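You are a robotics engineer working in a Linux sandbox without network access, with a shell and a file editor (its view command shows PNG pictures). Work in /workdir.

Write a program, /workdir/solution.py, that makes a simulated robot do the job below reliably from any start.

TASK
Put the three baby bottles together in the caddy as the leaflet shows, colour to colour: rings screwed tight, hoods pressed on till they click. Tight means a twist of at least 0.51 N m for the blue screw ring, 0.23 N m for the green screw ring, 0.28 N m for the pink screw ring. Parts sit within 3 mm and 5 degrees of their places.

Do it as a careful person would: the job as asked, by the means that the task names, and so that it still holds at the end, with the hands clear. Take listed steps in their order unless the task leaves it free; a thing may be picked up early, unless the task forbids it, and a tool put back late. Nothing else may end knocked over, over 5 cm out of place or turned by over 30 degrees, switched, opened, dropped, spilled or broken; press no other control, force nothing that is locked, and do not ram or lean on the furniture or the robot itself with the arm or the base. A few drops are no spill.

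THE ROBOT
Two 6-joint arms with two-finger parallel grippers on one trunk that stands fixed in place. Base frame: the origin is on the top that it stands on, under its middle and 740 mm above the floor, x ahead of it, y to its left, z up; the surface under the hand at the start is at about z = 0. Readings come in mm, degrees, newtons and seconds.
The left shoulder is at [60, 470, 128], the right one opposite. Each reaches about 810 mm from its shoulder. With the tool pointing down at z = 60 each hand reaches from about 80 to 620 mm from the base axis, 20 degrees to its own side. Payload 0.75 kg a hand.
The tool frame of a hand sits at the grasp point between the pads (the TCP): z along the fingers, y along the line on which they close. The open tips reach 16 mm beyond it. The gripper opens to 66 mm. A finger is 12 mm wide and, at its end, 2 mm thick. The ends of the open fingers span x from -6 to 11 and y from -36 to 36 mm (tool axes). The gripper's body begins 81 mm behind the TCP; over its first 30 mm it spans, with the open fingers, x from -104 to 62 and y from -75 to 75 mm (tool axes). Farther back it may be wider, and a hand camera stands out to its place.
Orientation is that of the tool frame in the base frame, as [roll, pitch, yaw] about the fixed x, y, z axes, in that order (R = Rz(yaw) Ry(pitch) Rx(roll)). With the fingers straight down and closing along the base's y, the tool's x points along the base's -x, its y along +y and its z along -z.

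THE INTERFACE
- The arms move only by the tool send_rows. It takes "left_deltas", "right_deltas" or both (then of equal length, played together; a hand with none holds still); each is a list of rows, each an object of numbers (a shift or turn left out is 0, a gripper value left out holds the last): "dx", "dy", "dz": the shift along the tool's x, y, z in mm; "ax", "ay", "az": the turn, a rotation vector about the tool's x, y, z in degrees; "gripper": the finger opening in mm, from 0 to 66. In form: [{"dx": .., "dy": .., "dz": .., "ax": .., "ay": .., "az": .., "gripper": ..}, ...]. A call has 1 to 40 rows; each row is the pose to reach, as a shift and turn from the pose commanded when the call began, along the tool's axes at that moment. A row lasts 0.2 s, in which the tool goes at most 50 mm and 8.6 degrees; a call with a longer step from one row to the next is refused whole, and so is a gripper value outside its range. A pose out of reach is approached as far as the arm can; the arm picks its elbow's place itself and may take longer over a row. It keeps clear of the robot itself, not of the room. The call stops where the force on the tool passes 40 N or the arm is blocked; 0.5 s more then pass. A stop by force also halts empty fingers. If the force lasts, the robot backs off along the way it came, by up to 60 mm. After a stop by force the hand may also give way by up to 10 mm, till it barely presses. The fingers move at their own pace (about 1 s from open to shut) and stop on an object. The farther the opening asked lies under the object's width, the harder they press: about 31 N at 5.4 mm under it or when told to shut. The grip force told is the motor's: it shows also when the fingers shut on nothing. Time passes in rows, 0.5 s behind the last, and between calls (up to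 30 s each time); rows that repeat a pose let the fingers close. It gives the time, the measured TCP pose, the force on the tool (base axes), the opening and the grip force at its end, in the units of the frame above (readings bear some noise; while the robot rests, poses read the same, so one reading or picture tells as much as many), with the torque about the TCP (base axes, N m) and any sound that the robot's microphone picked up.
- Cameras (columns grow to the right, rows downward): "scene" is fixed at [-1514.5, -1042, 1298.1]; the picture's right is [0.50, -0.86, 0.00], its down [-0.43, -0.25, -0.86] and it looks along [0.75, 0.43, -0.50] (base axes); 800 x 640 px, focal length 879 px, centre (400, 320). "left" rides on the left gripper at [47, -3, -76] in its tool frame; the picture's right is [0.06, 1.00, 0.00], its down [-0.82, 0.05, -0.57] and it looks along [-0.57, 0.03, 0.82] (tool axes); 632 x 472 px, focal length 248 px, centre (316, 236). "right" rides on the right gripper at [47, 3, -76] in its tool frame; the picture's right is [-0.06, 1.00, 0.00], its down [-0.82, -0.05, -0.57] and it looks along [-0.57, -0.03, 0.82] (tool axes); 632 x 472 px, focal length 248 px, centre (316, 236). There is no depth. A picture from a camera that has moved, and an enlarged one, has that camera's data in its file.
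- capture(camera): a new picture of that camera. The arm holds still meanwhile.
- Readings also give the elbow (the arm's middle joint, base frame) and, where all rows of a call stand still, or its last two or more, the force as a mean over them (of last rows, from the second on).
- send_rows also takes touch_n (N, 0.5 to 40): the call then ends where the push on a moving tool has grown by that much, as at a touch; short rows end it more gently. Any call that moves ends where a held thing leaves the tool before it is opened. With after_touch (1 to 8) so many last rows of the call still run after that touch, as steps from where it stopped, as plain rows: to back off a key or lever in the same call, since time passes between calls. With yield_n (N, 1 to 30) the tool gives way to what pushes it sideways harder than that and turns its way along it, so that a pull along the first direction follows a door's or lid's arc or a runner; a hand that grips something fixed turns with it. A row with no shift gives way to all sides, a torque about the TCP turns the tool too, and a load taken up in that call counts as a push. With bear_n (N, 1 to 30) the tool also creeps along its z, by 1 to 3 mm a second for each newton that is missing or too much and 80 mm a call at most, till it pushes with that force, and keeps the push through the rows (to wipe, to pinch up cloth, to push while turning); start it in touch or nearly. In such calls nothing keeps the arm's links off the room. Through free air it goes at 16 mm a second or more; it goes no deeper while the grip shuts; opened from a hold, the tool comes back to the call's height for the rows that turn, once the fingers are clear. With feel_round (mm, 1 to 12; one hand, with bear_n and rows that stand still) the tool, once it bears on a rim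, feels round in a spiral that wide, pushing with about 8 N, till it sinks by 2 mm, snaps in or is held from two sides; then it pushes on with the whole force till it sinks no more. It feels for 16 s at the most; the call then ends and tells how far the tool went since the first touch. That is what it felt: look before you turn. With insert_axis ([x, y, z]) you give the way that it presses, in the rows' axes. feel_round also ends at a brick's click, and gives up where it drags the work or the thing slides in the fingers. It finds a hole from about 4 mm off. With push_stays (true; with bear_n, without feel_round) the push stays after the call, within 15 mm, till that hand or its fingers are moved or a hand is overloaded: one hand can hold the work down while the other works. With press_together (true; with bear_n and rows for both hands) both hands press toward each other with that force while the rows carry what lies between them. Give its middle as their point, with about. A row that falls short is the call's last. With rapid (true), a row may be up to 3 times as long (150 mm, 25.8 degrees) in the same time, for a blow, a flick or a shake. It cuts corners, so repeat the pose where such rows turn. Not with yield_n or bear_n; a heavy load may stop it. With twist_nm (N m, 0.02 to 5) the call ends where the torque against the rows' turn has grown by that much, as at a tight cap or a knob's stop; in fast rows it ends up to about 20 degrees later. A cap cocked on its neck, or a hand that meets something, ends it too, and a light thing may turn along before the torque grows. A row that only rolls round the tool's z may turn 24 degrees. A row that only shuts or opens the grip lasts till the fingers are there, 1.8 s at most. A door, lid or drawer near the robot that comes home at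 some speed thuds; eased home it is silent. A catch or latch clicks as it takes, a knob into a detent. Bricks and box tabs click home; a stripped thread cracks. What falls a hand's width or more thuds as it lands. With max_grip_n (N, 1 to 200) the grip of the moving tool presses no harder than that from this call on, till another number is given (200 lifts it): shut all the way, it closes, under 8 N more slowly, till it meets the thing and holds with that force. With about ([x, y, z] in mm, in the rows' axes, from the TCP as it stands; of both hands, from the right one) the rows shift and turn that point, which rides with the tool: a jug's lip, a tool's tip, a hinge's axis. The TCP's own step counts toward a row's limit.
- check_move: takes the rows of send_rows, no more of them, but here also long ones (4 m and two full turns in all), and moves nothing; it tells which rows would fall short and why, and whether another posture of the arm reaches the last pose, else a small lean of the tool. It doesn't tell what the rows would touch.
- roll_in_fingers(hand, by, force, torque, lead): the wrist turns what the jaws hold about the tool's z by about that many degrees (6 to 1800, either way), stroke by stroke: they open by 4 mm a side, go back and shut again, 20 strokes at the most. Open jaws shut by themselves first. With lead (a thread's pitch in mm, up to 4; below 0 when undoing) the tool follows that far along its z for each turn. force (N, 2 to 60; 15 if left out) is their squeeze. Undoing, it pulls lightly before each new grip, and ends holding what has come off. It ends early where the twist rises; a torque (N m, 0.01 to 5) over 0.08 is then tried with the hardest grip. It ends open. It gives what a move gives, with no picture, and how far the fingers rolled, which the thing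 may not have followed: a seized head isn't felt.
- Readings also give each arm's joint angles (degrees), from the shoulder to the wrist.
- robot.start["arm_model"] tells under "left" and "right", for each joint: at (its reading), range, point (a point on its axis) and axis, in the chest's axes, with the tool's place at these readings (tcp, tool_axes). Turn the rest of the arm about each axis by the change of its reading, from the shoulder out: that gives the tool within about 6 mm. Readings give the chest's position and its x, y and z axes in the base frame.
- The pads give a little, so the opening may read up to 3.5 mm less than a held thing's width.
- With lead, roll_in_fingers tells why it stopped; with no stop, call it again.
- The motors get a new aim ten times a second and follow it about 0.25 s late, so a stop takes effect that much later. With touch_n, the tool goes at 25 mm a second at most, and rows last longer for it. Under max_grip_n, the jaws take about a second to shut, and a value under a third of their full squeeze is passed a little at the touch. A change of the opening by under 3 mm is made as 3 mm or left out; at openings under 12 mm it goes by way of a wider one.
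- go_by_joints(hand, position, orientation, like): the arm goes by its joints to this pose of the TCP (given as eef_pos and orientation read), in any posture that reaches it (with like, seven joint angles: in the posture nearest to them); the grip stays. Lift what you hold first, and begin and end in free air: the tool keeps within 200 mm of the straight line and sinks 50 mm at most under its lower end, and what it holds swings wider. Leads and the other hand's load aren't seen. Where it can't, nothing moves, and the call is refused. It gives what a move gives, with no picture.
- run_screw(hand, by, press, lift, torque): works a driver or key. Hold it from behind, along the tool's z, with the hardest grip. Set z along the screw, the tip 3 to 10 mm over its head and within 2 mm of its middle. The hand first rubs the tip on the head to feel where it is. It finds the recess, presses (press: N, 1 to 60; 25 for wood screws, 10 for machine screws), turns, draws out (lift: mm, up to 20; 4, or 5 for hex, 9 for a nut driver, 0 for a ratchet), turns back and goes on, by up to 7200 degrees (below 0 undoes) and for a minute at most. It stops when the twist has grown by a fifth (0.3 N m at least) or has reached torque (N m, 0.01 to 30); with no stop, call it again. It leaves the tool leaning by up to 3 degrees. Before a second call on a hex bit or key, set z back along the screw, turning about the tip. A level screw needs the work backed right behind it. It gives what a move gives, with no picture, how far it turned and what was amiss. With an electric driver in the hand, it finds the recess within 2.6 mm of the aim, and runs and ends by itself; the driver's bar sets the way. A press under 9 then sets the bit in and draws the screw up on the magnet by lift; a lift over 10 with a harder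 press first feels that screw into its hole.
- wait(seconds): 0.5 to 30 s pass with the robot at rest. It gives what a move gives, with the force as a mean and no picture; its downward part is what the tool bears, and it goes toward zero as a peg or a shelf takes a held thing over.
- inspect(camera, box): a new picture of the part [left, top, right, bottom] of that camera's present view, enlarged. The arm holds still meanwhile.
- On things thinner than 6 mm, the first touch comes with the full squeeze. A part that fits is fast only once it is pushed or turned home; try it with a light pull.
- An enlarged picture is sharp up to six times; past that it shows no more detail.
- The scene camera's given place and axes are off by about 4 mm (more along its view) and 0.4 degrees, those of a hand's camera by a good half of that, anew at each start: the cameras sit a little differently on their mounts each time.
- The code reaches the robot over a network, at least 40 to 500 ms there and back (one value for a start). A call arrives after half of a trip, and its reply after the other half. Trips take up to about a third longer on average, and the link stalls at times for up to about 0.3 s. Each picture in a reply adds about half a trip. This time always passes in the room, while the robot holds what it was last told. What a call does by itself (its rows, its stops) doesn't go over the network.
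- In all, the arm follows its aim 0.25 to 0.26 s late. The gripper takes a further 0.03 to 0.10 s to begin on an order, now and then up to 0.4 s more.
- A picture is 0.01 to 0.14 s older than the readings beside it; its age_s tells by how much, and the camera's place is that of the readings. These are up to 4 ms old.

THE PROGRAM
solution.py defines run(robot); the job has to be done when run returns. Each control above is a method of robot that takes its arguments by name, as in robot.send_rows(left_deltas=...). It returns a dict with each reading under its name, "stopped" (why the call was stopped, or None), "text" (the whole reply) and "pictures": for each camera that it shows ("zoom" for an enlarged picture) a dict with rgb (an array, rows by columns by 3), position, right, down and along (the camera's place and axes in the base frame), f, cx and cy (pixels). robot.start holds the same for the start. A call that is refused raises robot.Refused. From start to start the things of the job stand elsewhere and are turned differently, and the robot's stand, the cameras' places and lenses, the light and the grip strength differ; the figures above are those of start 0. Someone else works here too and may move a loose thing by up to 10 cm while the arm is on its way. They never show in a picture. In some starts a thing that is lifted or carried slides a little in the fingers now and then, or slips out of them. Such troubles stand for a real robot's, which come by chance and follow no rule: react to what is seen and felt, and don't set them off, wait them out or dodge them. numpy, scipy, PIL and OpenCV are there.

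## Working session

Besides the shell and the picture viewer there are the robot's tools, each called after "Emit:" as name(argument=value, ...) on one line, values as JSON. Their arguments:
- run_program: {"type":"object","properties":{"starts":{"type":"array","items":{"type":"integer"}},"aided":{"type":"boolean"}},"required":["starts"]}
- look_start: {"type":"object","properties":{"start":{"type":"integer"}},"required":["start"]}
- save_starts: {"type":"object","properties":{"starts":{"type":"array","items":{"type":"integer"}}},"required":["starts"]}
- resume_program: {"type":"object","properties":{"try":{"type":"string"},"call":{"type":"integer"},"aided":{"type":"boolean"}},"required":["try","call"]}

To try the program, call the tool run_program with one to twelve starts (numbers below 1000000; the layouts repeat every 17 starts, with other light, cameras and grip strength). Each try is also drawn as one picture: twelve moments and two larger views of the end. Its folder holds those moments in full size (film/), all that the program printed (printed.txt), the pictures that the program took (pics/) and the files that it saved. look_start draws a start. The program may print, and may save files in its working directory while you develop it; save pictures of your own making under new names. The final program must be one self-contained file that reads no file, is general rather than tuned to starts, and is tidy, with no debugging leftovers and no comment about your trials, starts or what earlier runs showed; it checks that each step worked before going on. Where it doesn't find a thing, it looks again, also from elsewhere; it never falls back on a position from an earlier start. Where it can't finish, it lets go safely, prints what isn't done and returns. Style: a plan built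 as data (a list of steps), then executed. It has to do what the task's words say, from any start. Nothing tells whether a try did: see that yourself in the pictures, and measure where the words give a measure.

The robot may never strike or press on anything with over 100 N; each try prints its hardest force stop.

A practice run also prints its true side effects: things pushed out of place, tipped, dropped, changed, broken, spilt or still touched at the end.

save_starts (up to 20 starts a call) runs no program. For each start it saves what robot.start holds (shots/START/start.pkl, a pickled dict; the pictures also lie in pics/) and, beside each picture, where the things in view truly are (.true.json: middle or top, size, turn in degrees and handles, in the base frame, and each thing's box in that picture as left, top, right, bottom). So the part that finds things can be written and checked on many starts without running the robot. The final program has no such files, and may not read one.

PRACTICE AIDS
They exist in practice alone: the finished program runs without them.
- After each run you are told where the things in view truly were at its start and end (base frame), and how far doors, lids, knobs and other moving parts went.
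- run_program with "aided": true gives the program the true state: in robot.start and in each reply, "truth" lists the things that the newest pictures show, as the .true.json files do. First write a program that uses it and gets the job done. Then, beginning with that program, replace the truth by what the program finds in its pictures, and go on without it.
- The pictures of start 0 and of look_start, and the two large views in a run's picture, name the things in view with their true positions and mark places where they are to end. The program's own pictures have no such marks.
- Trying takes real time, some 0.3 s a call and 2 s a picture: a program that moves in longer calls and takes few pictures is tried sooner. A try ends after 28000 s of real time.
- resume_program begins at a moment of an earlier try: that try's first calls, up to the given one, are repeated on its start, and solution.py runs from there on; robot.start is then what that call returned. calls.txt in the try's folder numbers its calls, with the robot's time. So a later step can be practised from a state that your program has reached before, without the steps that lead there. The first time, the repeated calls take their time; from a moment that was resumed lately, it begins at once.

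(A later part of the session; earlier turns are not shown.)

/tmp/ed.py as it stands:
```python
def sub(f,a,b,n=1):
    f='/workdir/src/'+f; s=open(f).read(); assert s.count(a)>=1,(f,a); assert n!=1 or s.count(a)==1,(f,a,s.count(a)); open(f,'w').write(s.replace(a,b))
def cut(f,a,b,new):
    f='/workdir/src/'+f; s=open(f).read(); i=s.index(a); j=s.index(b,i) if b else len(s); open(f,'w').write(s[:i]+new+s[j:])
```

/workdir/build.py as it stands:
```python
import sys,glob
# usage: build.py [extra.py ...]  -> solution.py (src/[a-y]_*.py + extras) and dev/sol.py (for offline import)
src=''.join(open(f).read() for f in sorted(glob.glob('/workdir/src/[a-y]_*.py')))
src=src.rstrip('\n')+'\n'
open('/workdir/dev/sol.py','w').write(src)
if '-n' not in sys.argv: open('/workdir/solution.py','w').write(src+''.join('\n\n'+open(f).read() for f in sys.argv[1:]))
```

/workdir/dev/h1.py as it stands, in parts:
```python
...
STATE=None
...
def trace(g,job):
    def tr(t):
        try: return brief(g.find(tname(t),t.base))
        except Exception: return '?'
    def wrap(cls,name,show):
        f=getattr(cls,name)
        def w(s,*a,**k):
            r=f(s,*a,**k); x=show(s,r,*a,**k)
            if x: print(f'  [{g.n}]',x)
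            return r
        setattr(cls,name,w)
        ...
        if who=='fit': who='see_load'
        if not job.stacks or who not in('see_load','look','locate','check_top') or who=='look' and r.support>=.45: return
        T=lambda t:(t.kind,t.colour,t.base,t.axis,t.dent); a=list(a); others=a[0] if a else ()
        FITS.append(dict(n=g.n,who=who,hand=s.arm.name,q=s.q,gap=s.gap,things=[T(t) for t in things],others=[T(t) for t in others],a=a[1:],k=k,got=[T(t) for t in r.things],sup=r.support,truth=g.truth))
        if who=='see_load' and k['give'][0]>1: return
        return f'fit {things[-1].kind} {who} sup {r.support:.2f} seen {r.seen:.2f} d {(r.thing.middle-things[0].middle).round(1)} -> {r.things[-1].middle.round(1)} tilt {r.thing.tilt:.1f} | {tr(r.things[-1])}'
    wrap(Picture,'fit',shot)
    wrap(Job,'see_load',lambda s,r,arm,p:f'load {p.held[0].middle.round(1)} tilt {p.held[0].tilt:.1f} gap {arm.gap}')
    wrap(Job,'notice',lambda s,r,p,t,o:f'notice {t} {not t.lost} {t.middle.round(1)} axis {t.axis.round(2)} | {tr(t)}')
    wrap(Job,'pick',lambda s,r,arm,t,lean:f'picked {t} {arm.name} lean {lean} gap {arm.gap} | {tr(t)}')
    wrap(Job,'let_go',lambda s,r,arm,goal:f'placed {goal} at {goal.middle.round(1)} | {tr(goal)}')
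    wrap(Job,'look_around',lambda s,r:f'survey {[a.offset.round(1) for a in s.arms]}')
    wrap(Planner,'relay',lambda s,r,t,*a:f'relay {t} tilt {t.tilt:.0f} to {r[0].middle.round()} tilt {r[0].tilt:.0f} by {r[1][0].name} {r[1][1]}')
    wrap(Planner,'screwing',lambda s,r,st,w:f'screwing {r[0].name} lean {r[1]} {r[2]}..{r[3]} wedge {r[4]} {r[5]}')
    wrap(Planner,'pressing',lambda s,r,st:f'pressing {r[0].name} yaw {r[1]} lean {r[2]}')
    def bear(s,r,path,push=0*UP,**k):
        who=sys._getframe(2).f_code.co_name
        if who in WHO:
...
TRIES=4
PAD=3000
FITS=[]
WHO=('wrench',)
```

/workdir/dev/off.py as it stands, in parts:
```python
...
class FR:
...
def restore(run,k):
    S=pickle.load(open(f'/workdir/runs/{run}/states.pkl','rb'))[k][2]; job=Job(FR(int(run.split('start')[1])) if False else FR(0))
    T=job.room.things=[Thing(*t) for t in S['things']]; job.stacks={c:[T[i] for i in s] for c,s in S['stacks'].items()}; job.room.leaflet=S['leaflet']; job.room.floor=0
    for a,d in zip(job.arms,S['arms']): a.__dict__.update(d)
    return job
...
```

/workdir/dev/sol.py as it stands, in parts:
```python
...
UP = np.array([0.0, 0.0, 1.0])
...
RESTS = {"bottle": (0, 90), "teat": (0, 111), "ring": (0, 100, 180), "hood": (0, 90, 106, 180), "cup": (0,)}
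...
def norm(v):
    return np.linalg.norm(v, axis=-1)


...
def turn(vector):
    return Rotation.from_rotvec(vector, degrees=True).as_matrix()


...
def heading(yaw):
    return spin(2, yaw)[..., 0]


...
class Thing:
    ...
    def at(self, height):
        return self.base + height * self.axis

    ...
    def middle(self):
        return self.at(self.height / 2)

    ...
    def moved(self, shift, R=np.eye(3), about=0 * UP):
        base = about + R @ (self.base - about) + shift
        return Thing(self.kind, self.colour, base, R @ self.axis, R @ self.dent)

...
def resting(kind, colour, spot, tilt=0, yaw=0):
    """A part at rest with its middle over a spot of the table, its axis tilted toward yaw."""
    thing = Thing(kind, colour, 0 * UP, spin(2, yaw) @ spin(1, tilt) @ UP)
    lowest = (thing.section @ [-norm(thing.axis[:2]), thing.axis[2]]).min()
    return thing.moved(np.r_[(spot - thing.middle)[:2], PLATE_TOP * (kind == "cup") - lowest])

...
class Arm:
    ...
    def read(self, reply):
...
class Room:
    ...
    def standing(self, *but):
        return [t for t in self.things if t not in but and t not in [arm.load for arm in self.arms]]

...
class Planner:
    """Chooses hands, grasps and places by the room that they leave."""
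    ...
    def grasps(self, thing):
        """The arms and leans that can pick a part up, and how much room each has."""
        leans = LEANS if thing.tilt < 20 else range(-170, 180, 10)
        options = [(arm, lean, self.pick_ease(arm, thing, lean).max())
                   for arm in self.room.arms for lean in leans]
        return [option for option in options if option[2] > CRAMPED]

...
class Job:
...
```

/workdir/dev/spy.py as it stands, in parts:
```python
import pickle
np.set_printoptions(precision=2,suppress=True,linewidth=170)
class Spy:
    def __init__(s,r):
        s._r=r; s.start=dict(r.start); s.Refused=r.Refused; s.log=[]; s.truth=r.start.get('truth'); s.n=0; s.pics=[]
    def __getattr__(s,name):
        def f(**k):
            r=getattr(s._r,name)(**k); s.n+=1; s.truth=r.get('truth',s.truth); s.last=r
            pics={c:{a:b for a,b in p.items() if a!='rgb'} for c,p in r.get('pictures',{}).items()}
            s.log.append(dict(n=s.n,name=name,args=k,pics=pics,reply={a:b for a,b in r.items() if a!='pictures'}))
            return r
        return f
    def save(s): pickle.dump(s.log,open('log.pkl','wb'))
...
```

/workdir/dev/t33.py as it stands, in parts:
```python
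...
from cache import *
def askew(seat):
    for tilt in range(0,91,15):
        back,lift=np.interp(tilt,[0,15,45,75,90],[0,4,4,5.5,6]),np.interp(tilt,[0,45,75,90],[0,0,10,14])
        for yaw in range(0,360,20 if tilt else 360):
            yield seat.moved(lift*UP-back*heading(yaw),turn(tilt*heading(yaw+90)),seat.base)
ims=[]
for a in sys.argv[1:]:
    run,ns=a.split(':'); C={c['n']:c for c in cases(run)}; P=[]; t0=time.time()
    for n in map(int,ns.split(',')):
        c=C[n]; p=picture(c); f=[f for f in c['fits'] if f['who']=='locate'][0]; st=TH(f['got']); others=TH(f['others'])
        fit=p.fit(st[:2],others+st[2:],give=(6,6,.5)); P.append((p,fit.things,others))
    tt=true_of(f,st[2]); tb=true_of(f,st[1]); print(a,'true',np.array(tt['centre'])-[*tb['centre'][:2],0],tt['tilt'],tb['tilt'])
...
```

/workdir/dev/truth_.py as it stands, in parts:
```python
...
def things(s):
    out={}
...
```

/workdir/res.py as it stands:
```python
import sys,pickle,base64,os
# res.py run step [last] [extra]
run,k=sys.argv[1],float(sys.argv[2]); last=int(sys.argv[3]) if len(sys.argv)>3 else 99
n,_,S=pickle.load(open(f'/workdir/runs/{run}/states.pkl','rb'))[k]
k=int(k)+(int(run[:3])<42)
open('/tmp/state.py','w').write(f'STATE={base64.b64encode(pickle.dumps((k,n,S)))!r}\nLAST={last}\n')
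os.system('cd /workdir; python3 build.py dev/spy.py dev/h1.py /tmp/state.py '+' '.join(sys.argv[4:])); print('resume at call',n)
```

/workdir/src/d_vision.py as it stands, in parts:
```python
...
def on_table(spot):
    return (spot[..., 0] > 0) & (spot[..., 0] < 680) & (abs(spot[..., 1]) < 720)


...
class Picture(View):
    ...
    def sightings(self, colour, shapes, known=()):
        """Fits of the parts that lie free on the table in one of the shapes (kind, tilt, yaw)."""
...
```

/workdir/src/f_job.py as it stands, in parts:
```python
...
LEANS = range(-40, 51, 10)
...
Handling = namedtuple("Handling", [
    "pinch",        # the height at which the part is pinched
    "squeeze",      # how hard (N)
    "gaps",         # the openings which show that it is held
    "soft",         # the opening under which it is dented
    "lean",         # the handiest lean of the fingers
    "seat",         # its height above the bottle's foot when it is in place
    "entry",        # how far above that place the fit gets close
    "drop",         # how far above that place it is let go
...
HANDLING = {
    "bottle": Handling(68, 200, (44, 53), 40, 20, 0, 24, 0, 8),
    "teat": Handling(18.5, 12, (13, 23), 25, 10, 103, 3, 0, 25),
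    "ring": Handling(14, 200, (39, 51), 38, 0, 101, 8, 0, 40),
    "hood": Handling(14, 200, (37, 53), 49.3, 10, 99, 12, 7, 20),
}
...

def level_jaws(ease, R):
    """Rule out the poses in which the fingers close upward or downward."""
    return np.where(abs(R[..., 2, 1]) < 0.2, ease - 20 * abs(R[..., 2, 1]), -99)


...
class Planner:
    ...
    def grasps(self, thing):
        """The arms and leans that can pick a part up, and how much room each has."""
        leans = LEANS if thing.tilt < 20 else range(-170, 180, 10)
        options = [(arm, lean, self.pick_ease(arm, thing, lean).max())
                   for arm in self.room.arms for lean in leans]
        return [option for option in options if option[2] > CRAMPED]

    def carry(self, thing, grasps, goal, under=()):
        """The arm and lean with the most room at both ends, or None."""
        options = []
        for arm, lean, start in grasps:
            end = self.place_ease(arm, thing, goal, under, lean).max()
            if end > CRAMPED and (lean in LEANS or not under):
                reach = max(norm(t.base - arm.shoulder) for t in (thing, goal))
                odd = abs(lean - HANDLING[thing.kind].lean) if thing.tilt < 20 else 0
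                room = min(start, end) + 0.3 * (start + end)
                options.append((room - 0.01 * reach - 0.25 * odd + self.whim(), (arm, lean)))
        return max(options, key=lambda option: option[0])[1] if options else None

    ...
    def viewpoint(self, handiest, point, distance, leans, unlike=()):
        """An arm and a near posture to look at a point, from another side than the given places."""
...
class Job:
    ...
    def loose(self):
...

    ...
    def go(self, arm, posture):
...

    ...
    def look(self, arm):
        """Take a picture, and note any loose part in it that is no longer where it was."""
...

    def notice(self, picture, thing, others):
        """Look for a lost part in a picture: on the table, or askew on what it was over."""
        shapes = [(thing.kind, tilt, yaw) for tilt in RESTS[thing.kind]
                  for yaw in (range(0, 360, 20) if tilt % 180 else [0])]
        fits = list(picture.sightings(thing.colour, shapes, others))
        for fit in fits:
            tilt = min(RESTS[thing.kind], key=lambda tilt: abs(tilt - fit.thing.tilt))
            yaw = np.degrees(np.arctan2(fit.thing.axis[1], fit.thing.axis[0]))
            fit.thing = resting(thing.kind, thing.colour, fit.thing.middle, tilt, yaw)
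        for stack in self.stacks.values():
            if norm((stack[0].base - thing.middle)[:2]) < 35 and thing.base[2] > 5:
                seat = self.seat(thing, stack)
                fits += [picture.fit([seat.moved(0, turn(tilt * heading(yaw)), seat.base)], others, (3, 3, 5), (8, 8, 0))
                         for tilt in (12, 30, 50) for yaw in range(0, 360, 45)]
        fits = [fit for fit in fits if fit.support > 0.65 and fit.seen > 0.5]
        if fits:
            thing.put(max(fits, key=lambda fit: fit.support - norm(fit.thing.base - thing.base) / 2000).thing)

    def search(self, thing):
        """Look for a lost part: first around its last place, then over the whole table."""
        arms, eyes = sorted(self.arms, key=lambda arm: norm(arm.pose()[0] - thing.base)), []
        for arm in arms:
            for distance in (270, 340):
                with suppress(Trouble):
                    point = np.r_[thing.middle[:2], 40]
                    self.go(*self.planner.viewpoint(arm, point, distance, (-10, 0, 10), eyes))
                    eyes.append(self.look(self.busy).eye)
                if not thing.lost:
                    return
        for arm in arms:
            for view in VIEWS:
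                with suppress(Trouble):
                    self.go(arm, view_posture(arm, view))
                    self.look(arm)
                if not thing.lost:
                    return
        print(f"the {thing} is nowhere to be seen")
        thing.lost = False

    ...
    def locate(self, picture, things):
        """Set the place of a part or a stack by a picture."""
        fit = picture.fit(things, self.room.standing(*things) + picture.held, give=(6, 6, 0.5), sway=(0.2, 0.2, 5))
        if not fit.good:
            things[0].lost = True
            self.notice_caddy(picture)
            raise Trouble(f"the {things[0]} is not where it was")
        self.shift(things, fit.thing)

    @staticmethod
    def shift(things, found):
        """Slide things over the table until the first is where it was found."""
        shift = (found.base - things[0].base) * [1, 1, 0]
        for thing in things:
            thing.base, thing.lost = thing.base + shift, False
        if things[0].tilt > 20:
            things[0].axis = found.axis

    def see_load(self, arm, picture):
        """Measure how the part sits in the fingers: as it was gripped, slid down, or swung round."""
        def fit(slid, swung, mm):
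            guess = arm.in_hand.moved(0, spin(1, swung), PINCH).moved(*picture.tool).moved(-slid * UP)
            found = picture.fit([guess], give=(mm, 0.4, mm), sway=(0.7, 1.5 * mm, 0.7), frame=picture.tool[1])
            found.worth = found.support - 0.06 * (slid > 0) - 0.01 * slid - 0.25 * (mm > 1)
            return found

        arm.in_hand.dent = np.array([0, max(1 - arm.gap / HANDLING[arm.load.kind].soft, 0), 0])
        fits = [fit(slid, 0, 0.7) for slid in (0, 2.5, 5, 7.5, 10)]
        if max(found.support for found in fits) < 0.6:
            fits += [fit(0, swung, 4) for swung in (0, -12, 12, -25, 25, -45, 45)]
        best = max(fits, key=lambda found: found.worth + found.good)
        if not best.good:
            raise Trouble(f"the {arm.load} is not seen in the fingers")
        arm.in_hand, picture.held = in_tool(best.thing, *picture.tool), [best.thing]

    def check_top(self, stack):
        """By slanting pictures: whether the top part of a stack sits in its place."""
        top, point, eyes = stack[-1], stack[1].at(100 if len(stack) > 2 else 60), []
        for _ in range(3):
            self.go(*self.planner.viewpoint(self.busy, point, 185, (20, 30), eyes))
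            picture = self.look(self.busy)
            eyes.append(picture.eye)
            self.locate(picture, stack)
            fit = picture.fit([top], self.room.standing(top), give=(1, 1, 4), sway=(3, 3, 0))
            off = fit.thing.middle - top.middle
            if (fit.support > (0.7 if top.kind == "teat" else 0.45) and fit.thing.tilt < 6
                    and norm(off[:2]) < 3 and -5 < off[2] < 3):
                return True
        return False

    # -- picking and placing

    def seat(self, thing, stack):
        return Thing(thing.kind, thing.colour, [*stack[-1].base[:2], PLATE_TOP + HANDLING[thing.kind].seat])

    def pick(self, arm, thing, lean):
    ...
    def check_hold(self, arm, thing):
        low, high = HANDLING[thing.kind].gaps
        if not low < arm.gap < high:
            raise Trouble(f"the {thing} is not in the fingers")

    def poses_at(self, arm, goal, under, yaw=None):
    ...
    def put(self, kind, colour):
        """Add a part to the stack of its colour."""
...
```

View /workdir/pics/v.png

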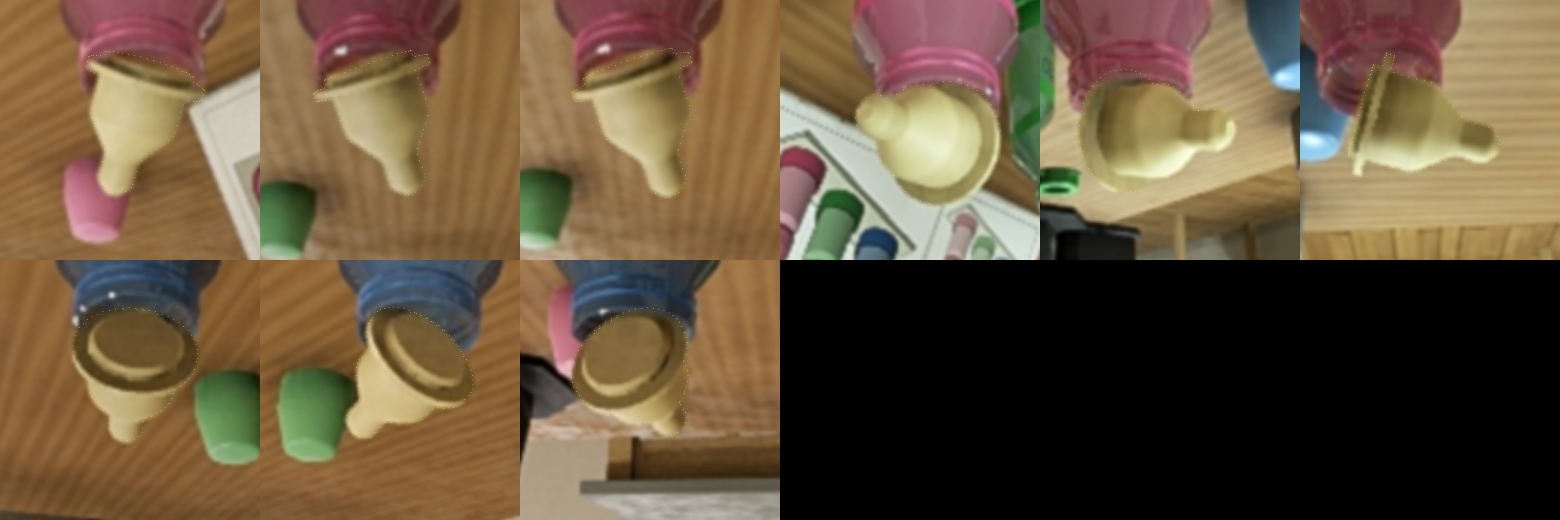

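```bash
cd /workdir; python3 - <<'E'
import sys; sys.path.insert(0,'dev')
import truth_,numpy as np
P=np.array([t['centre'][:2] for n in range(17) for t in truth_.things(n) if t['name'].split()[-1] in('teat','ring','hood','bottle')])
print(P.min(0),P.max(0)); print(sorted(P.tolist())[:12])
print([(t['name'],t['centre'],t.get('size')) for t in truth_.things(0) if t['name'].split()[-1] not in('teat','ring','hood','bottle')])
E
awk '/== 17 put/,0' runs/051_start146/printed.txt | grep -v see_load | cut -c1-170 | head -20
```

```text
[  38. -622.] [567. 528.]
[[38.0, -271.0], [50.0, -269.0], [52.0, -313.0], [59.0, -131.0], [67.0, -89.0], [68.0, -242.0], [69.0, -232.0], [73.0, -68.0], [88.0, -339.0], [97.0, -64.0], [97.0, 305.0], [101.0, 300.0]]
[('bottle caddy', [179.0, 64.0, 17.0], [250.0, 78.0, 34.0]), ('baby bottle leaflet', [641.0, 96.0, 133.0], [420.0, 193.0, 265.0])]
== 17 put ['hood', 'pink'] n=544 real 1661
  [547] fit hood look sup 0.03 seen 1.00 d [-0.6  0.8  1.2] -> [  57.4 -130.9   26.3] tilt 0.0 | [-26.0, -179.0, 26.0] yaw -111.0 tilt 0
  [547] notice pink hood False [  58.  -131.7   25.1] axis [0. 0. 1.] | [-26.0, -179.0, 26.0] yaw -111.0 tilt 0
  [547] fit hood locate sup 0.03 seen 1.00 d [-2.4  1.7  0. ] -> [  55.6 -130.    25.1] tilt 0.0 | [-26.0, -179.0, 26.0] yaw -111.0 tilt 0
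TROUBLE 547 the pink hood is not where it was
  [553] notice pink hood False [  58.  -131.7   25.1] axis [0. 0. 1.] | [-26.0, -179.0, 26.0] yaw -111.0 tilt 0
  [556] notice pink hood False [  58.  -131.7   25.1] axis [0. 0. 1.] | [-26.0, -179.0, 26.0] yaw -111.0 tilt 0
  [559] notice pink hood False [  58.  -131.7   25.1] axis [0. 0. 1.] | [-26.0, -179.0, 26.0] yaw -111.0 tilt 0
  [565] notice pink hood False [  58.  -131.7   25.1] axis [0. 0. 1.] | [-26.0, -179.0, 26.0] yaw -111.0 tilt 0
  [571] notice pink hood False [  58.  -131.7   25.1] axis [0. 0. 1.] | [-26.0, -179.0, 26.0] yaw -111.0 tilt 0
  [574] notice pink hood False [  58.  -131.7   25.1] axis [0. 0. 1.] | [-26.0, -179.0, 26.0] yaw -111.0 tilt 0
  [577] notice pink hood False [  58.  -131.7   25.1] axis [0. 0. 1.] | [-26.0, -179.0, 26.0] yaw -111.0 tilt 0
  [581] notice pink hood False [  58.  -131.7   25.1] axis [0. 0. 1.] | [-26.0, -179.0, 26.0] yaw -111.0 tilt 0
  [584] notice pink hood False [  58.  -131.7   25.1] axis [0. 0. 1.] | [-26.0, -179.0, 26.0] yaw -111.0 tilt 0
  [587] notice pink hood False [  58.  -131.7   25.1] axis [0. 0. 1.] | [-26.0, -179.0, 26.0] yaw -111.0 tilt 0
  [591] notice pink hood False [  58.  -131.7   25.1] axis [0. 0. 1.] | [-26.0, -179.0, 26.0] yaw -111.0 tilt 0
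  [594] notice pink hood False [  58.  -131.7   25.1] axis [0. 0. 1.] | [-26.0, -179.0, 26.0] yaw -111.0 tilt 0
  [597] notice pink hood False [  58.  -131.7   25.1] axis [0. 0. 1.] | [-26.0, -179.0, 26.0] yaw -111.0 tilt 0
  [600] notice pink hood False [  58.  -131.7   25.1] axis [0. 0. 1.] | [-26.0, -179.0, 26.0] yaw -111.0 tilt 0
  [603] notice pink hood False [  58.  -131.7   25.1] axis [0. 0. 1.] | [-26.0, -179.0, 26.0] yaw -111.0 tilt 0
```

View /workdir/start0/pics/000_scene.png

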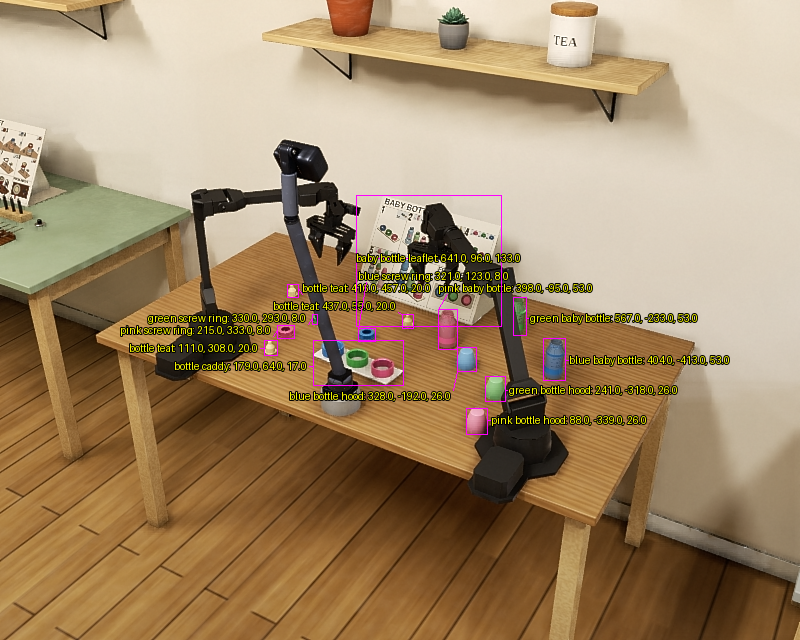

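```bash
cd /workdir; python3 - <<'E'
import sys; sys.path.insert(0,'dev'); from ed import *
sub('d_vision.py',"(spot[..., 0] > 0) &","(spot[..., 0] > -60) &")
sub('f_job.py','''    "lean",         # the handiest lean of the fingers
''','''    "lean",         # the handiest lean of the fingers
    "steepest",     # the greatest lean at which the camera places it surely enough
''')
sub('f_job.py','Handling(68, 200, (44, 53), 40, 20, 0,','Handling(68, 200, (44, 53), 40, 20, 60, 0,')
sub('f_job.py','Handling(18.5, 12, (13, 23), 25, 10, 103,','Handling(18.5, 12, (13, 23), 25, -20, 10, 103,')
sub('f_job.py','Handling(14, 200, (39, 51), 38, 0, 101,','Handling(14, 200, (39, 51), 38, 0, 50, 101,')
sub('f_job.py','Handling(14, 200, (37, 53), 49.3, 10, 99,','Handling(14, 200, (37, 53), 49.3, 10, 50, 99,')
sub('f_job.py','(lean in LEANS or not under)','(LEANS[0] <= lean <= HANDLING[thing.kind].steepest or not under)')
sub('f_job.py','leans = LEANS if thing.tilt < 20 else','leans = [*LEANS, 55, 60] if thing.tilt < 20 else')
sub('f_job.py','Handling(68, 200, (44, 53), 40, 20, 60, 0,','Handling(68, 200, (44, 53), 40, 20, 50, 0,')
sub('f_job.py','''def level_jaws(''','''def askew(seat):
    """The poses in which a part may come to rest at its seat: tipped into the mouth, or on an edge."""
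    teat = seat.kind == "teat"
    for tilt in range(0, 91, 15) if teat else (0, 8, 16, 24):
        back = np.interp(tilt, (0, 15, 90), (0, 4, 6)) * teat
        lift = np.interp(tilt, (45, 90), (0, 14)) if teat else seat.radius * np.sin(np.radians(tilt))
        for yaw in range(0, 360, 20) if tilt else [0]:
            yield seat.moved(lift * UP - back * heading(yaw), turn(tilt * heading(yaw + 90)), seat.base)


def level_jaws(''')
cut('f_job.py','    def notice(self, picture, thing, others):','        arms, eyes = sorted(','''    @staticmethod
    def notice(picture, thing, others):
        """Look for a lost part on the table, in any of the ways in which it can rest there."""
        shapes = [(thing.kind, tilt, yaw) for tilt in RESTS[thing.kind]
                  for yaw in (range(0, 360, 20) if tilt % 180 else [0])]
        fits = [fit for fit in picture.sightings(thing.colour, shapes, others) if fit.support > 0.65]
        if fits:
            found = max(fits, key=lambda fit: fit.support - norm(fit.thing.base - thing.base) / 2000).thing
            tilt = min(RESTS[thing.kind], key=lambda tilt: abs(tilt - found.tilt))
            yaw = np.degrees(np.arctan2(found.axis[1], found.axis[0]))
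            thing.put(resting(thing.kind, thing.colour, found.middle, tilt, yaw))

    def slanting_pictures(self, stack, kind):
        """Pictures from three sides of where a kind of part sits in a stack."""
        point, eyes = stack[0].at(60 if kind == "bottle" else 100), []
        for _ in range(3):
            self.go(*self.planner.viewpoint(self.busy, point, 185, (20, 30), eyes))
            picture = self.look(self.busy)
            eyes.append(picture.eye)
            self.locate(picture, stack)
            yield picture

    def examine(self, thing, stack):
        """Look for a lost part on top of a stack, where it may sit askew."""
        fits = [[picture.fit([pose], self.room.standing(thing), give=(1, 1, 1), sway=(2, 2, 2))
                 for pose in askew(self.seat(thing, stack))]
                for picture in self.slanting_pictures(stack, thing.kind)]
        support = np.mean([[fit.support for fit in row] for row in fits], 0)
        if thing.lost and support.max() > (0.7 if thing.kind == "teat" else 0.55):
            thing.put(fits[-1][support.argmax()].thing)

    def search(self, thing):
        """Look for a lost part: on the stack that it was over, around its last place, then all over."""
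        for stack in self.stacks.values():
            if thing in self.loose() and thing.base[2] > 5 and norm((stack[0].base - thing.middle)[:2]) < 35:
                self.examine(thing, stack)
                if not thing.lost:
                    return
''')
cut('f_job.py','        top, point, eyes = stack[-1], stack[1]','            fit = picture.fit([top]','''        top = stack[-1]
        for picture in self.slanting_pictures(stack, top.kind):
''')
sub('f_job.py','''        if not low < arm.gap < high:
''','''        if not low < arm.gap < high:
            thing.lost = True
''')
E
cat dev/ed.py; sed -n '/def notice(/,/def find_lost/p;/def check_top/,/return False/p' src/f_job.py
```

```text
def sub(f,a,b,n=1):
    f='/workdir/src/'+f; s=open(f).read(); assert s.count(a)>=1,(f,a); assert n!=1 or s.count(a)==1,(f,a,s.count(a)); open(f,'w').write(s.replace(a,b))
def cut(f,a,b,new):
    f='/workdir/src/'+f; s=open(f).read(); i=s.index(a); j=s.index(b,i) if b else len(s); open(f,'w').write(s[:i]+new+s[j:])
    def notice(picture, thing, others):
        """Look for a lost part on the table, in any of the ways in which it can rest there."""
        shapes = [(thing.kind, tilt, yaw) for tilt in RESTS[thing.kind]
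                  for yaw in (range(0, 360, 20) if tilt % 180 else [0])]
        fits = [fit for fit in picture.sightings(thing.colour, shapes, others) if fit.support > 0.65]
        if fits:
            found = max(fits, key=lambda fit: fit.support - norm(fit.thing.base - thing.base) / 2000).thing
            tilt = min(RESTS[thing.kind], key=lambda tilt: abs(tilt - found.tilt))
            yaw = np.degrees(np.arctan2(found.axis[1], found.axis[0]))
            thing.put(resting(thing.kind, thing.colour, found.middle, tilt, yaw))

    def slanting_pictures(self, stack, kind):
        """Pictures from three sides of where a kind of part sits in a stack."""
        point, eyes = stack[0].at(60 if kind == "bottle" else 100), []
        for _ in range(3):
            self.go(*self.planner.viewpoint(self.busy, point, 185, (20, 30), eyes))
            picture = self.look(self.busy)
            eyes.append(picture.eye)
            self.locate(picture, stack)
            yield picture

    def examine(self, thing, stack):
        """Look for a lost part on top of a stack, where it may sit askew."""
        fits = [[picture.fit([pose], self.room.standing(thing), give=(1, 1, 1), sway=(2, 2, 2))
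                 for pose in askew(self.seat(thing, stack))]
                for picture in self.slanting_pictures(stack, thing.kind)]
        support = np.mean([[fit.support for fit in row] for row in fits], 0)
        if thing.lost and support.max() > (0.7 if thing.kind == "teat" else 0.55):
            thing.put(fits[-1][support.argmax()].thing)

    def search(self, thing):
        """Look for a lost part: on the stack that it was over, around its last place, then all over."""
        for stack in self.stacks.values():
            if thing in self.loose() and thing.base[2] > 5 and norm((stack[0].base - thing.middle)[:2]) < 35:
                self.examine(thing, stack)
                if not thing.lost:
                    return
        arms, eyes = sorted(self.arms, key=lambda arm: norm(arm.pose()[0] - thing.base)), []
        for arm in arms:
            for distance in (270, 340):
                with suppress(Trouble):
                    point = np.r_[thing.middle[:2], 40]
                    self.go(*self.planner.viewpoint(arm, point, distance, (-10, 0, 10), eyes))
                    eyes.append(self.look(self.busy).eye)
                if not thing.lost:
                    return
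        for arm in arms:
            for view in VIEWS:
                with suppress(Trouble):
                    self.go(arm, view_posture(arm, view))
                    self.look(arm)
                if not thing.lost:
                    return
        print(f"the {thing} is nowhere to be seen")
        thing.lost = False

    def find_lost(self):
    def check_top(self, stack):
        """By slanting pictures: whether the top part of a stack sits in its place."""
        top = stack[-1]
        for picture in self.slanting_pictures(stack, top.kind):
            fit = picture.fit([top], self.room.standing(top), give=(1, 1, 4), sway=(3, 3, 0))
            off = fit.thing.middle - top.middle
            if (fit.support > (0.7 if top.kind == "teat" else 0.45) and fit.thing.tilt < 6
                    and norm(off[:2]) < 3 and -5 < off[2] < 3):
                return True
        return False
```

```bash
cd /workdir; python3 - <<'E'
import sys; sys.path.insert(0,'dev')
s=open('dev/h1.py').read()
s=s.replace("""    wrap(Job,'notice',lambda s,r,p,t,o:f'notice {t} {not t.lost} {t.middle.round(1)} axis {t.axis.round(2)} | {tr(t)}')
""","""    wrap(Job,'search',lambda s,r,t:f'search {t} {t.middle.round(1)} axis {t.axis.round(2)} tilt {t.tilt:.0f} | {tr(t)}')
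    wrap(Job,'examine',lambda s,r,t,st:f'examine {t} {not t.lost}')
    nt=Job.notice
    def notice(p,t,o):
        nt(p,t,o); print(f'  [{g.n}] notice {t} {not t.lost} {t.middle.round(1)} axis {t.axis.round(2)} | {tr(t)}')
    Job.notice=staticmethod(notice)
""")
s=s.replace("PAD=3000\n","PAD=3000\nif STATE: PAD=0\n")
open('dev/h1.py','w').write(s)
E
echo "PAD=0" > /tmp/nopad.py; python3 res.py 051_start147 4.1 7 /tmp/nopad.py
```

```text
resume at call 184
```

Emit:
resume_program(try="051_start147", call=184, aided=true)

```text
start 147: the program ran to its end; ended at 459 s after 116 calls; force stops 0; side effects: none; picture: runs/053_start147/film.png
truly, at the start (base frame, mm): bottle caddy middle [323.0, -52.0, 17.0], turned 95.0 degrees; blue baby bottle middle [97.0, -64.0, 53.0], turned -156.0 degrees; bottle teat middle [291.0, 297.0, 20.0], turned -58.0 degrees; green baby bottle middle [332.0, 183.0, 53.0], turned -47.0 degrees; bottle teat middle [137.0, 20.0, 20.0], turned 129.0 degrees; pink baby bottle middle [450.0, -261.0, 53.0], turned 13.0 degrees; bottle teat middle [411.0, 36.0, 20.0], turned -97.0 degrees; blue screw ring middle [101.0, 300.0, 8.0], turned 88.0 degrees; blue bottle hood middle [50.0, -269.0, 26.0], turned 56.0 degrees; green screw ring middle [419.0, 419.0, 8.0], turned -77.0 degrees; green bottle hood middle [453.0, -367.0, 26.0], turned -118.0 degrees; pink screw ring middle [409.0, 320.0, 8.0], turned 18.0 degrees; pink bottle hood middle [235.0, -338.0, 26.0], turned 145.0 degrees; baby bottle leaflet middle [614.0, 137.0, 133.0], turned -91.0 degrees
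truly, at the end (base frame, mm): bottle caddy middle [324.0, -52.0, 17.0], turned 96.0 degrees; blue baby bottle middle [332.0, -136.0, 63.0], turned 157.0 degrees; bottle teat middle [317.0, 32.0, 133.0], turned -10.0 degrees; green baby bottle middle [323.0, -51.0, 63.0], turned -65.0 degrees; bottle teat middle [324.0, -51.0, 133.0], turned -178.0 degrees; pink baby bottle middle [316.0, 32.0, 63.0], turned 72.0 degrees; bottle teat middle [333.0, -135.0, 133.0], turned 38.0 degrees; blue screw ring middle [101.0, 300.0, 8.0], turned 88.0 degrees; blue bottle hood middle [50.0, -269.0, 26.0], turned 56.0 degrees; green screw ring middle [419.0, 419.0, 8.0], turned -77.0 degrees; green bottle hood middle [453.0, -367.0, 26.0], turned -118.0 degrees; pink screw ring middle [409.0, 320.0, 8.0], turned 18.0 degrees; pink bottle hood middle [235.0, -338.0, 26.0], turned 145.0 degrees
0, -12.0, 160.0] yaw 180.0 tilt 0
  [259] load [333.1 -10.1 158.1] tilt 0.3 gap 18.4
  [259] fit bottle locate sup 0.81 seen 0.85 d [1.  1.2 0.2] -> [324.7 -50.4  63. ] tilt 0.1 | [323.0, -52.0, 63.0] yaw -66.0 tilt 0
  [263] down 3 at [325.5 -51.2 112.5] F [-2.1  3.2  1.6] | [324.0, -52.0, 134.0] yaw 180.0 tilt 1
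  [266] placed teat at [324.8 -50.4 132.5] | [324.0, -51.0, 133.0] yaw -178.0 tilt 0
  [270] fit teat locate sup 0.81 seen 1.00 d [ 0.1 -0.7  0.2] -> [325.2 -50.8 132.7] tilt 0.2 | [324.0, -51.0, 133.0] yaw -178.0 tilt 0
  [270] fit teat check_top sup 0.90 seen 0.94 d [0.2 0.8 0.6] -> [325.1 -50.3 133.1] tilt 0.2 | [324.0, -51.0, 133.0] yaw -178.0 tilt 0
== 6 put ['teat', 'pink'] n=270 real 310
  [273] fit teat locate sup 1.00 seen 1.00 d [-0.1 -0.1  0. ] -> [292.2 298.5  19.5] tilt 0.0 | [291.0, 297.0, 20.0] yaw -58.0 tilt 0
  [276] fit teat locate sup 1.00 seen 1.00 d [-0.3 -0.   0.1] -> [291.9 298.4  19.6] tilt 0.0 | [291.0, 297.0, 20.0] yaw -58.0 tilt 0
  [282] picked teat left lean -20 gap 18.4 | [293.0, 299.0, 57.0] yaw -58.0 tilt 0
  [285] fit teat see_load sup 1.00 seen 0.53 d [-0.1  0.1  0.4] -> [333.8  75.7 158.7] tilt 0.4 | [332.0, 74.0, 158.0] yaw -8.0 tilt 0
  [285] fit teat see_load sup 1.00 seen 0.52 d [-0.   0.2  0.8] -> [333.9  75.8 156.7] tilt 0.6 | [332.0, 74.0, 158.0] yaw -8.0 tilt 0
  [285] fit teat see_load sup 0.77 seen 0.54 d [ 0.3 -0.   1.1] -> [334.3  75.6 154.4] tilt 0.8 | [332.0, 74.0, 158.0] yaw -8.0 tilt 0
  [285] fit teat see_load sup 0.88 seen 0.55 d [-0.1  0.3  0.9] -> [333.8  75.9 151.8] tilt 0.7 | [332.0, 74.0, 158.0] yaw -8.0 tilt 0
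  [285] fit teat see_load sup 0.58 seen 0.56 d [-0.  -0.2  0.3] -> [333.9  75.4 148.7] tilt 0.2 | [332.0, 74.0, 158.0] yaw -8.0 tilt 0
  [285] load [333.8  75.7 158.7] tilt 0.4 gap 18.4
  [285] fit bottle locate sup 0.81 seen 0.87 d [2.3 0.9 0.1] -> [317.7  33.1  63. ] tilt 0.1 | [316.0, 32.0, 63.0] yaw 73.0 tilt 0
  [291] down 3 at [318.2  33.  113.8] F [ 6.8 -6.8 12.3] | [317.0, 32.0, 132.0] yaw -8.0 tilt 0
  [292] down 1 at [318.1  32.4 113.8] F [ 7.5 -9.1 13.8] | [317.0, 31.0, 132.0] yaw -8.0 tilt 0
  [295] placed teat at [317.7  33.2 132.5] | [317.0, 32.0, 133.0] yaw -10.0 tilt 0
  [298] fit teat locate sup 0.83 seen 1.00 d [-0.6 -0.3  0.4] -> [317.3  33.1 132.9] tilt 0.2 | [317.0, 32.0, 133.0] yaw -10.0 tilt 0
  [298] fit teat check_top sup 0.95 seen 0.99 d [0.7 0.2 1.2] -> [317.7  33.1 133.7] tilt 1.6 | [317.0, 32.0, 133.0] yaw -10.0 tilt 0

RESULT DONE calls 300 real 413 []
```

```bash
cd /workdir; grep -v "see_load" runs/053_start147/printed.txt | cut -c1-170 | head -32; python3 res.py 051_start146 17 99 /tmp/nopad.py
```

```text
== 4 put ['teat', 'blue'] n=184 real 0
  [187] notice teat False [ 332.1 -135.4  132.5] axis [0. 0. 1.] | [334.0, -149.0, 129.0] yaw -9.0 tilt 73
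  [187] fit bottle locate sup 0.91 seen 0.59 d [0.3 0.5 0.2] -> [ 332.2 -134.9   63. ] tilt 0.2 | [332.0, -136.0, 63.0] yaw 159.0 tilt 0
  [190] notice teat False [ 332.1 -135.4  132.5] axis [0. 0. 1.] | [334.0, -149.0, 129.0] yaw -9.0 tilt 73
  [190] fit bottle locate sup 0.90 seen 0.82 d [ 0.7 -0.5  0.1] -> [ 333.  -135.5   63. ] tilt 0.2 | [332.0, -136.0, 63.0] yaw 159.0 tilt 0
  [193] notice teat False [ 332.1 -135.4  132.5] axis [0. 0. 1.] | [334.0, -149.0, 129.0] yaw -9.0 tilt 73
  [193] fit bottle locate sup 0.91 seen 0.82 d [-0.2 -0.   0.1] -> [ 332.8 -135.5   62.9] tilt 0.2 | [332.0, -136.0, 63.0] yaw 159.0 tilt 0
  [193] examine teat True
  [193] search teat [ 334.9 -149.6  128.9] axis [ 0.14 -0.95  0.28] tilt 74 | [334.0, -149.0, 129.0] yaw -9.0 tilt 73
  [193] relay teat tilt 74 to [ 360. -270.   20.] tilt 0 by right 20
  [199] fit teat locate sup 0.90 seen 1.00 d [-0.5  3.5  0. ] -> [ 334.4 -146.1  128.9] tilt 73.7 | [334.0, -149.0, 129.0] yaw -9.0 tilt 73
  [202] fit teat locate sup 0.82 seen 1.00 d [ 0.3  0.2 -0. ] -> [ 334.6 -145.9  128.9] tilt 73.7 | [334.0, -149.0, 129.0] yaw -9.0 tilt 73
  [207] picked teat right lean 20 gap 18.6 | [335.0, -149.0, 165.0] yaw -9.0 tilt 74
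  [210] load [ 358.1 -269.7   39.1] tilt 1.6 gap 18.6
  [212] down 3 at [ 359.7 -269.9   11.3] F [-0.1 -0.3  5.2] | [359.0, -272.0, 31.0] yaw 30.0 tilt 1
  [213] down 3 at [ 360.  -269.7    2.4] F [0.7 1.4 5.1] | [359.0, -272.0, 22.0] yaw 30.0 tilt 1
  [214] down 2 at [ 361.  -268.9   -0.5] F [-1.3  1.3 10.9] | [360.0, -271.0, 19.0] yaw 31.0 tilt 0
  [216] placed teat at [ 360.  -270.    19.5] | [360.0, -271.0, 20.0] yaw 31.0 tilt 0
  [219] notice teat True [ 360.6 -269.9   19.5] axis [0. 0. 1.] | [360.0, -271.0, 20.0] yaw 31.0 tilt 0
  [219] search teat [ 360.6 -269.9   19.5] axis [0. 0. 1.] tilt 0 | [360.0, -271.0, 20.0] yaw 31.0 tilt 0
  [222] fit teat locate sup 1.00 seen 1.00 d [-0.1  0.4  0. ] -> [ 360.5 -269.5   19.5] tilt 0.0 | [360.0, -271.0, 20.0] yaw 31.0 tilt 0
  [225] fit teat locate sup 1.00 seen 1.00 d [0.4 0.  0.1] -> [ 360.9 -269.5   19.6] tilt 0.0 | [360.0, -271.0, 20.0] yaw 31.0 tilt 0
  [230] picked teat right lean -20 gap 18.4 | [361.0, -272.0, 55.0] yaw 31.0 tilt 0
  [233] load [ 344.2 -182.7  160.9] tilt 0.5 gap 18.4
  [233] fit bottle locate sup 0.90 seen 0.95 d [-0.3  1.6  0.1] -> [ 332.5 -133.7   63. ] tilt 0.2 | [332.0, -136.0, 63.0] yaw 159.0 tilt 0
  [236] down 3 at [ 332.3 -133.7  114.3] F [1.4 0.4 5.1] | [333.0, -136.0, 136.0] yaw 41.0 tilt 1
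  [237] down 2 at [ 332.5 -133.1  111.2] F [1.5 1.3 7.2] | [333.0, -135.0, 133.0] yaw 40.0 tilt 0
  [240] placed teat at [ 332.7 -133.7  132.5] | [333.0, -135.0, 133.0] yaw 38.0 tilt 0
  [243] fit teat locate sup 0.79 seen 1.00 d [-0.7  1.1 -0.1] -> [ 332.1 -132.5  132.4] tilt 0.1 | [333.0, -135.0, 133.0] yaw 38.0 tilt 0
  [243] fit teat check_top sup 0.80 seen 0.95 d [ 0.5  0.3 -0.1] -> [ 332.4 -132.4  132.4] tilt 0.3 | [333.0, -135.0, 133.0] yaw 38.0 tilt 0
== 5 put ['teat', 'green'] n=243 real 213
  [248] fit teat locate sup 1.00 seen 1.00 d [1.1 0.6 0. ] -> [138.   21.3  19.5] tilt 0.0 | [137.0, 20.0, 20.0] yaw 129.0 tilt 0
resume at call 544
```

```bash
cd /workdir; cat > /tmp/a.py <<'E'
import sys; sys.path.insert(0,'/workdir/dev')
from off import *
job=restore('051_start146',17); P=Planner(job.room)
h=[t for t in job.loose() if t.kind=='hood'][0]; print(h,h.base)
for x,y in [(-26,-179),(-26,-250),(-26,-120),(0,-179),(0,-260),(20,-179),(20,-120),(40,-179),(20,-300)]:
    h.base=np.array([x,y,0.]); print(x,y,[(a.name[0],l,round(e)) for a,l,e in P.grasps(h)])
print([(j['range']) for j in FR(0).start['arm_model']['right']['joints']] if 'joints' in FR(0).start['arm_model']['right'] else FR(0).start['arm_model']['right'])
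E
python3 /tmp/a.py
```

```text
pink hood [  58.  -131.7    0. ]
-26 -179 [('r', 55, 13), ('r', 60, 4)]
-26 -250 [('r', 50, 18), ('r', 55, 13), ('r', 60, 4)]
-26 -120 [('r', 60, 4)]
0 -179 [('r', -40, 3), ('r', 50, 19), ('r', 55, 13), ('r', 60, 4)]
0 -260 [('r', -40, 16), ('r', 40, 16), ('r', 50, 19), ('r', 55, 13), ('r', 60, 4)]
20 -179 [('r', -40, 19), ('r', 40, 19), ('r', 50, 19), ('r', 55, 13), ('r', 60, 4)]
20 -120 [('r', -40, 3), ('r', 40, 3), ('r', 50, 19), ('r', 55, 13), ('r', 60, 4)]
40 -179 [('r', -40, 19), ('r', -30, 15), ('r', 30, 10), ('r', 40, 19), ('r', 50, 19), ('r', 55, 13), ('r', 60, 4)]
20 -300 [('r', -40, 11), ('r', -30, 6), ('r', 40, 10), ('r', 50, 11), ('r', 55, 8), ('r', 60, 4)]
{'at': [54.37, 30.34, 0.0, 48.55, -0.03, 101.96, 54.32], 'range': [[-175.0, 175.0], [-104.0, 70.0], [0.0, 0.0], [2.0, 178.0], [-175.0, 175.0], [-105.0, 126.0], [-175.0, 175.0]], 'point': [[60.0, -470.0, -48.0], [60.0, -470.0, 0.0], [60.0, -470.0, 0.0], [178.2, -305.1, 228.9], [292.5, -145.5, 267.4], [349.7, -65.8, 286.7], [348.8, -67.1, 182.0]], 'axis': [[0.0, 0.0, 1.0], [-0.8128, 0.5825, 0.0], [0.0, 0.0, 0.0], [-0.8128, 0.5825, 0.0], [0.5716, 0.7976, 0.1928], [-0.8128, 0.5826, -0.0004], [-0.0082, -0.0122, -0.9999]], 'slides': [False, False, False, False, False, False, False], 'tcp': [348.1, -68.2, 87.0], 'tool_axes': [[-1.0, 0.0, 0.0075], [-0.0001, 0.9999, -0.0122], [-0.0075, -0.0122, -0.9999]]}
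```

Emit:
resume_program(try="051_start146", call=544, aided=true)

```text
start 146: the program ran to its end; ended at 947 s after 75 calls; force stops 0; side effects: none; picture: runs/054_start146/film.png
truly, at the start (base frame, mm): bottle caddy middle [272.0, -91.0, 17.0], turned -176.0 degrees; blue baby bottle middle [280.0, -212.0, 53.0], turned 121.0 degrees; bottle teat middle [304.0, 37.0, 20.0], turned 132.0 degrees; green baby bottle middle [271.0, -361.0, 53.0], turned -163.0 degrees; bottle teat middle [217.0, 257.0, 20.0], turned 27.0 degrees; pink baby bottle middle [352.0, -364.0, 53.0], turned -140.0 degrees; bottle teat middle [345.0, 280.0, 20.0], turned -157.0 degrees; blue screw ring middle [318.0, 353.0, 8.0], turned 119.0 degrees; blue bottle hood middle [377.0, 39.0, 26.0], turned 84.0 degrees; green screw ring middle [114.0, 234.0, 8.0], turned 27.0 degrees; green bottle hood middle [499.0, -263.0, 26.0], turned -145.0 degrees; pink screw ring middle [141.0, 348.0, 8.0], turned 174.0 degrees; pink bottle hood middle [59.0, -131.0, 26.0], turned -107.0 degrees; baby bottle leaflet middle [577.0, 89.0, 133.0], turned -99.0 degrees
truly, at the end (base frame, mm): bottle caddy middle [270.0, -94.0, 17.0], turned -177.0 degrees; blue baby bottle middle [354.0, -90.0, 63.0], turned -10.0 degrees; bottle teat middle [353.0, -91.0, 132.0], turned -25.0 degrees; green baby bottle middle [271.0, -93.0, 63.0], turned 109.0 degrees; bottle teat middle [270.0, -93.0, 132.0], turned -85.0 degrees; pink baby bottle middle [186.0, -98.0, 63.0], turned -87.0 degrees; bottle teat middle [185.0, -98.0, 132.0], turned 7.0 degrees; blue screw ring middle [354.0, -90.0, 113.0], turned -34.0 degrees; blue bottle hood middle [354.0, -90.0, 135.0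], turned 64.0 degrees; green bottle hood middle [271.0, -93.0, 135.0], turned -146.0 degrees; pink bottle hood middle [186.0, -98.0, 135.0], turned -131.0 degrees
0 tilt 0
  [585] fit hood locate sup 1.00 seen 1.00 d [ 0.1 -0.3 -0.2] -> [ 150.7 -241.4   24.9] tilt 0.1 | [151.0, -241.0, 26.0] yaw -121.0 tilt 0
  [588] fit hood locate sup 0.95 seen 1.00 d [-0.1 -0.1 -0.5] -> [ 150.6 -241.6   24.6] tilt 0.2 | [151.0, -241.0, 26.0] yaw -121.0 tilt 0
  [593] picked pink hood right lean 0 gap 43.5 | [152.0, -242.0, 63.0] yaw -121.0 tilt 0
  [596] fit hood see_load sup 0.90 seen 0.73 d [ 1.1 -0.2 -0.9] -> [196.  -37.3 200.3] tilt 1.6 | [198.0, -38.0, 203.0] yaw -131.0 tilt 0
  [596] fit hood see_load sup 0.82 seen 0.73 d [ 0.7 -0.1  0.9] -> [195.6 -37.2 199.6] tilt 2.0 | [198.0, -38.0, 203.0] yaw -131.0 tilt 0
  [596] fit hood see_load sup 0.50 seen 0.75 d [ 1.  -0.1 -0.1] -> [195.9 -37.1 196.1] tilt 0.5 | [198.0, -38.0, 203.0] yaw -131.0 tilt 0
  [596] fit hood see_load sup 0.49 seen 0.77 d [0.8 0.  0.1] -> [195.7 -37.  193.8] tilt 0.2 | [198.0, -38.0, 203.0] yaw -131.0 tilt 0
  [596] fit hood see_load sup 0.49 seen 0.78 d [0.6 0.1 0.2] -> [195.5 -36.9 191.4] tilt 0.2 | [198.0, -38.0, 203.0] yaw -131.0 tilt 0
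  [596] load [196.  -37.3 200.3] tilt 1.6 gap 43.5
  [596] fit ring locate sup 0.78 seen 0.92 d [-0.6 -0.   0.1] -> [185.3 -98.3 113.1] tilt 0.2 | [186.0, -99.0, 113.0] yaw -41.0 tilt 0
  [600] down 3 at [186.3 -97.1 118.3] F [ 3.2  7.2 10.2] | [187.0, -96.0, 146.0] yaw -131.0 tilt 1
  [601] down 2 at [186.5 -97.  117.3] F [ 2.2  7.9 17. ] | [186.0, -96.0, 146.0] yaw -131.0 tilt 1
  [603] placed pink hood at [185.7 -98.3 134.1] | [186.0, -99.0, 136.0] yaw -131.0 tilt 0
  [606] fit hood locate sup 0.78 seen 1.00 d [0.4 0.4 0.4] -> [186.  -97.9 134.5] tilt 0.0 | [186.0, -99.0, 136.0] yaw -131.0 tilt 0
  [606] fit hood check_top sup 0.74 seen 1.00 d [-0.3  0.1 -2.5] -> [185.8 -97.9 131.6] tilt 4.6 | [186.0, -99.0, 136.0] yaw -131.0 tilt 0
== 18 press ['hood', 'pink'] n=606 real 177
  [606] pressing right yaw 150.0 lean 0
  [609] fit hood locate sup 0.80 seen 1.00 d [-0.  -0.2  0.1] -> [185.8 -98.1 134.2] tilt 0.1 | [186.0, -99.0, 136.0] yaw -131.0 tilt 0
  [612] HEARD snap STOP None
  [612] press -10.0 F [ 1.2  7.6 24.1] at [182.9 -96.7 176.2] snap
  [617] fit hood locate sup 0.84 seen 1.00 d [-0.  -0.1 -0.2] -> [185.9 -98.3 133.9] tilt 0.1 | [186.0, -98.0, 135.0] yaw -131.0 tilt 0
  [617] fit hood check_top sup 0.72 seen 1.00 d [-0.1 -0.  -0.5] -> [185.9 -98.3 133.6] tilt 1.4 | [186.0, -98.0, 135.0] yaw -131.0 tilt 0

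RESULT DONE calls 619 real 217 ['17@547 pink hood is not where it was', '17@556 pink hood has moved']
```

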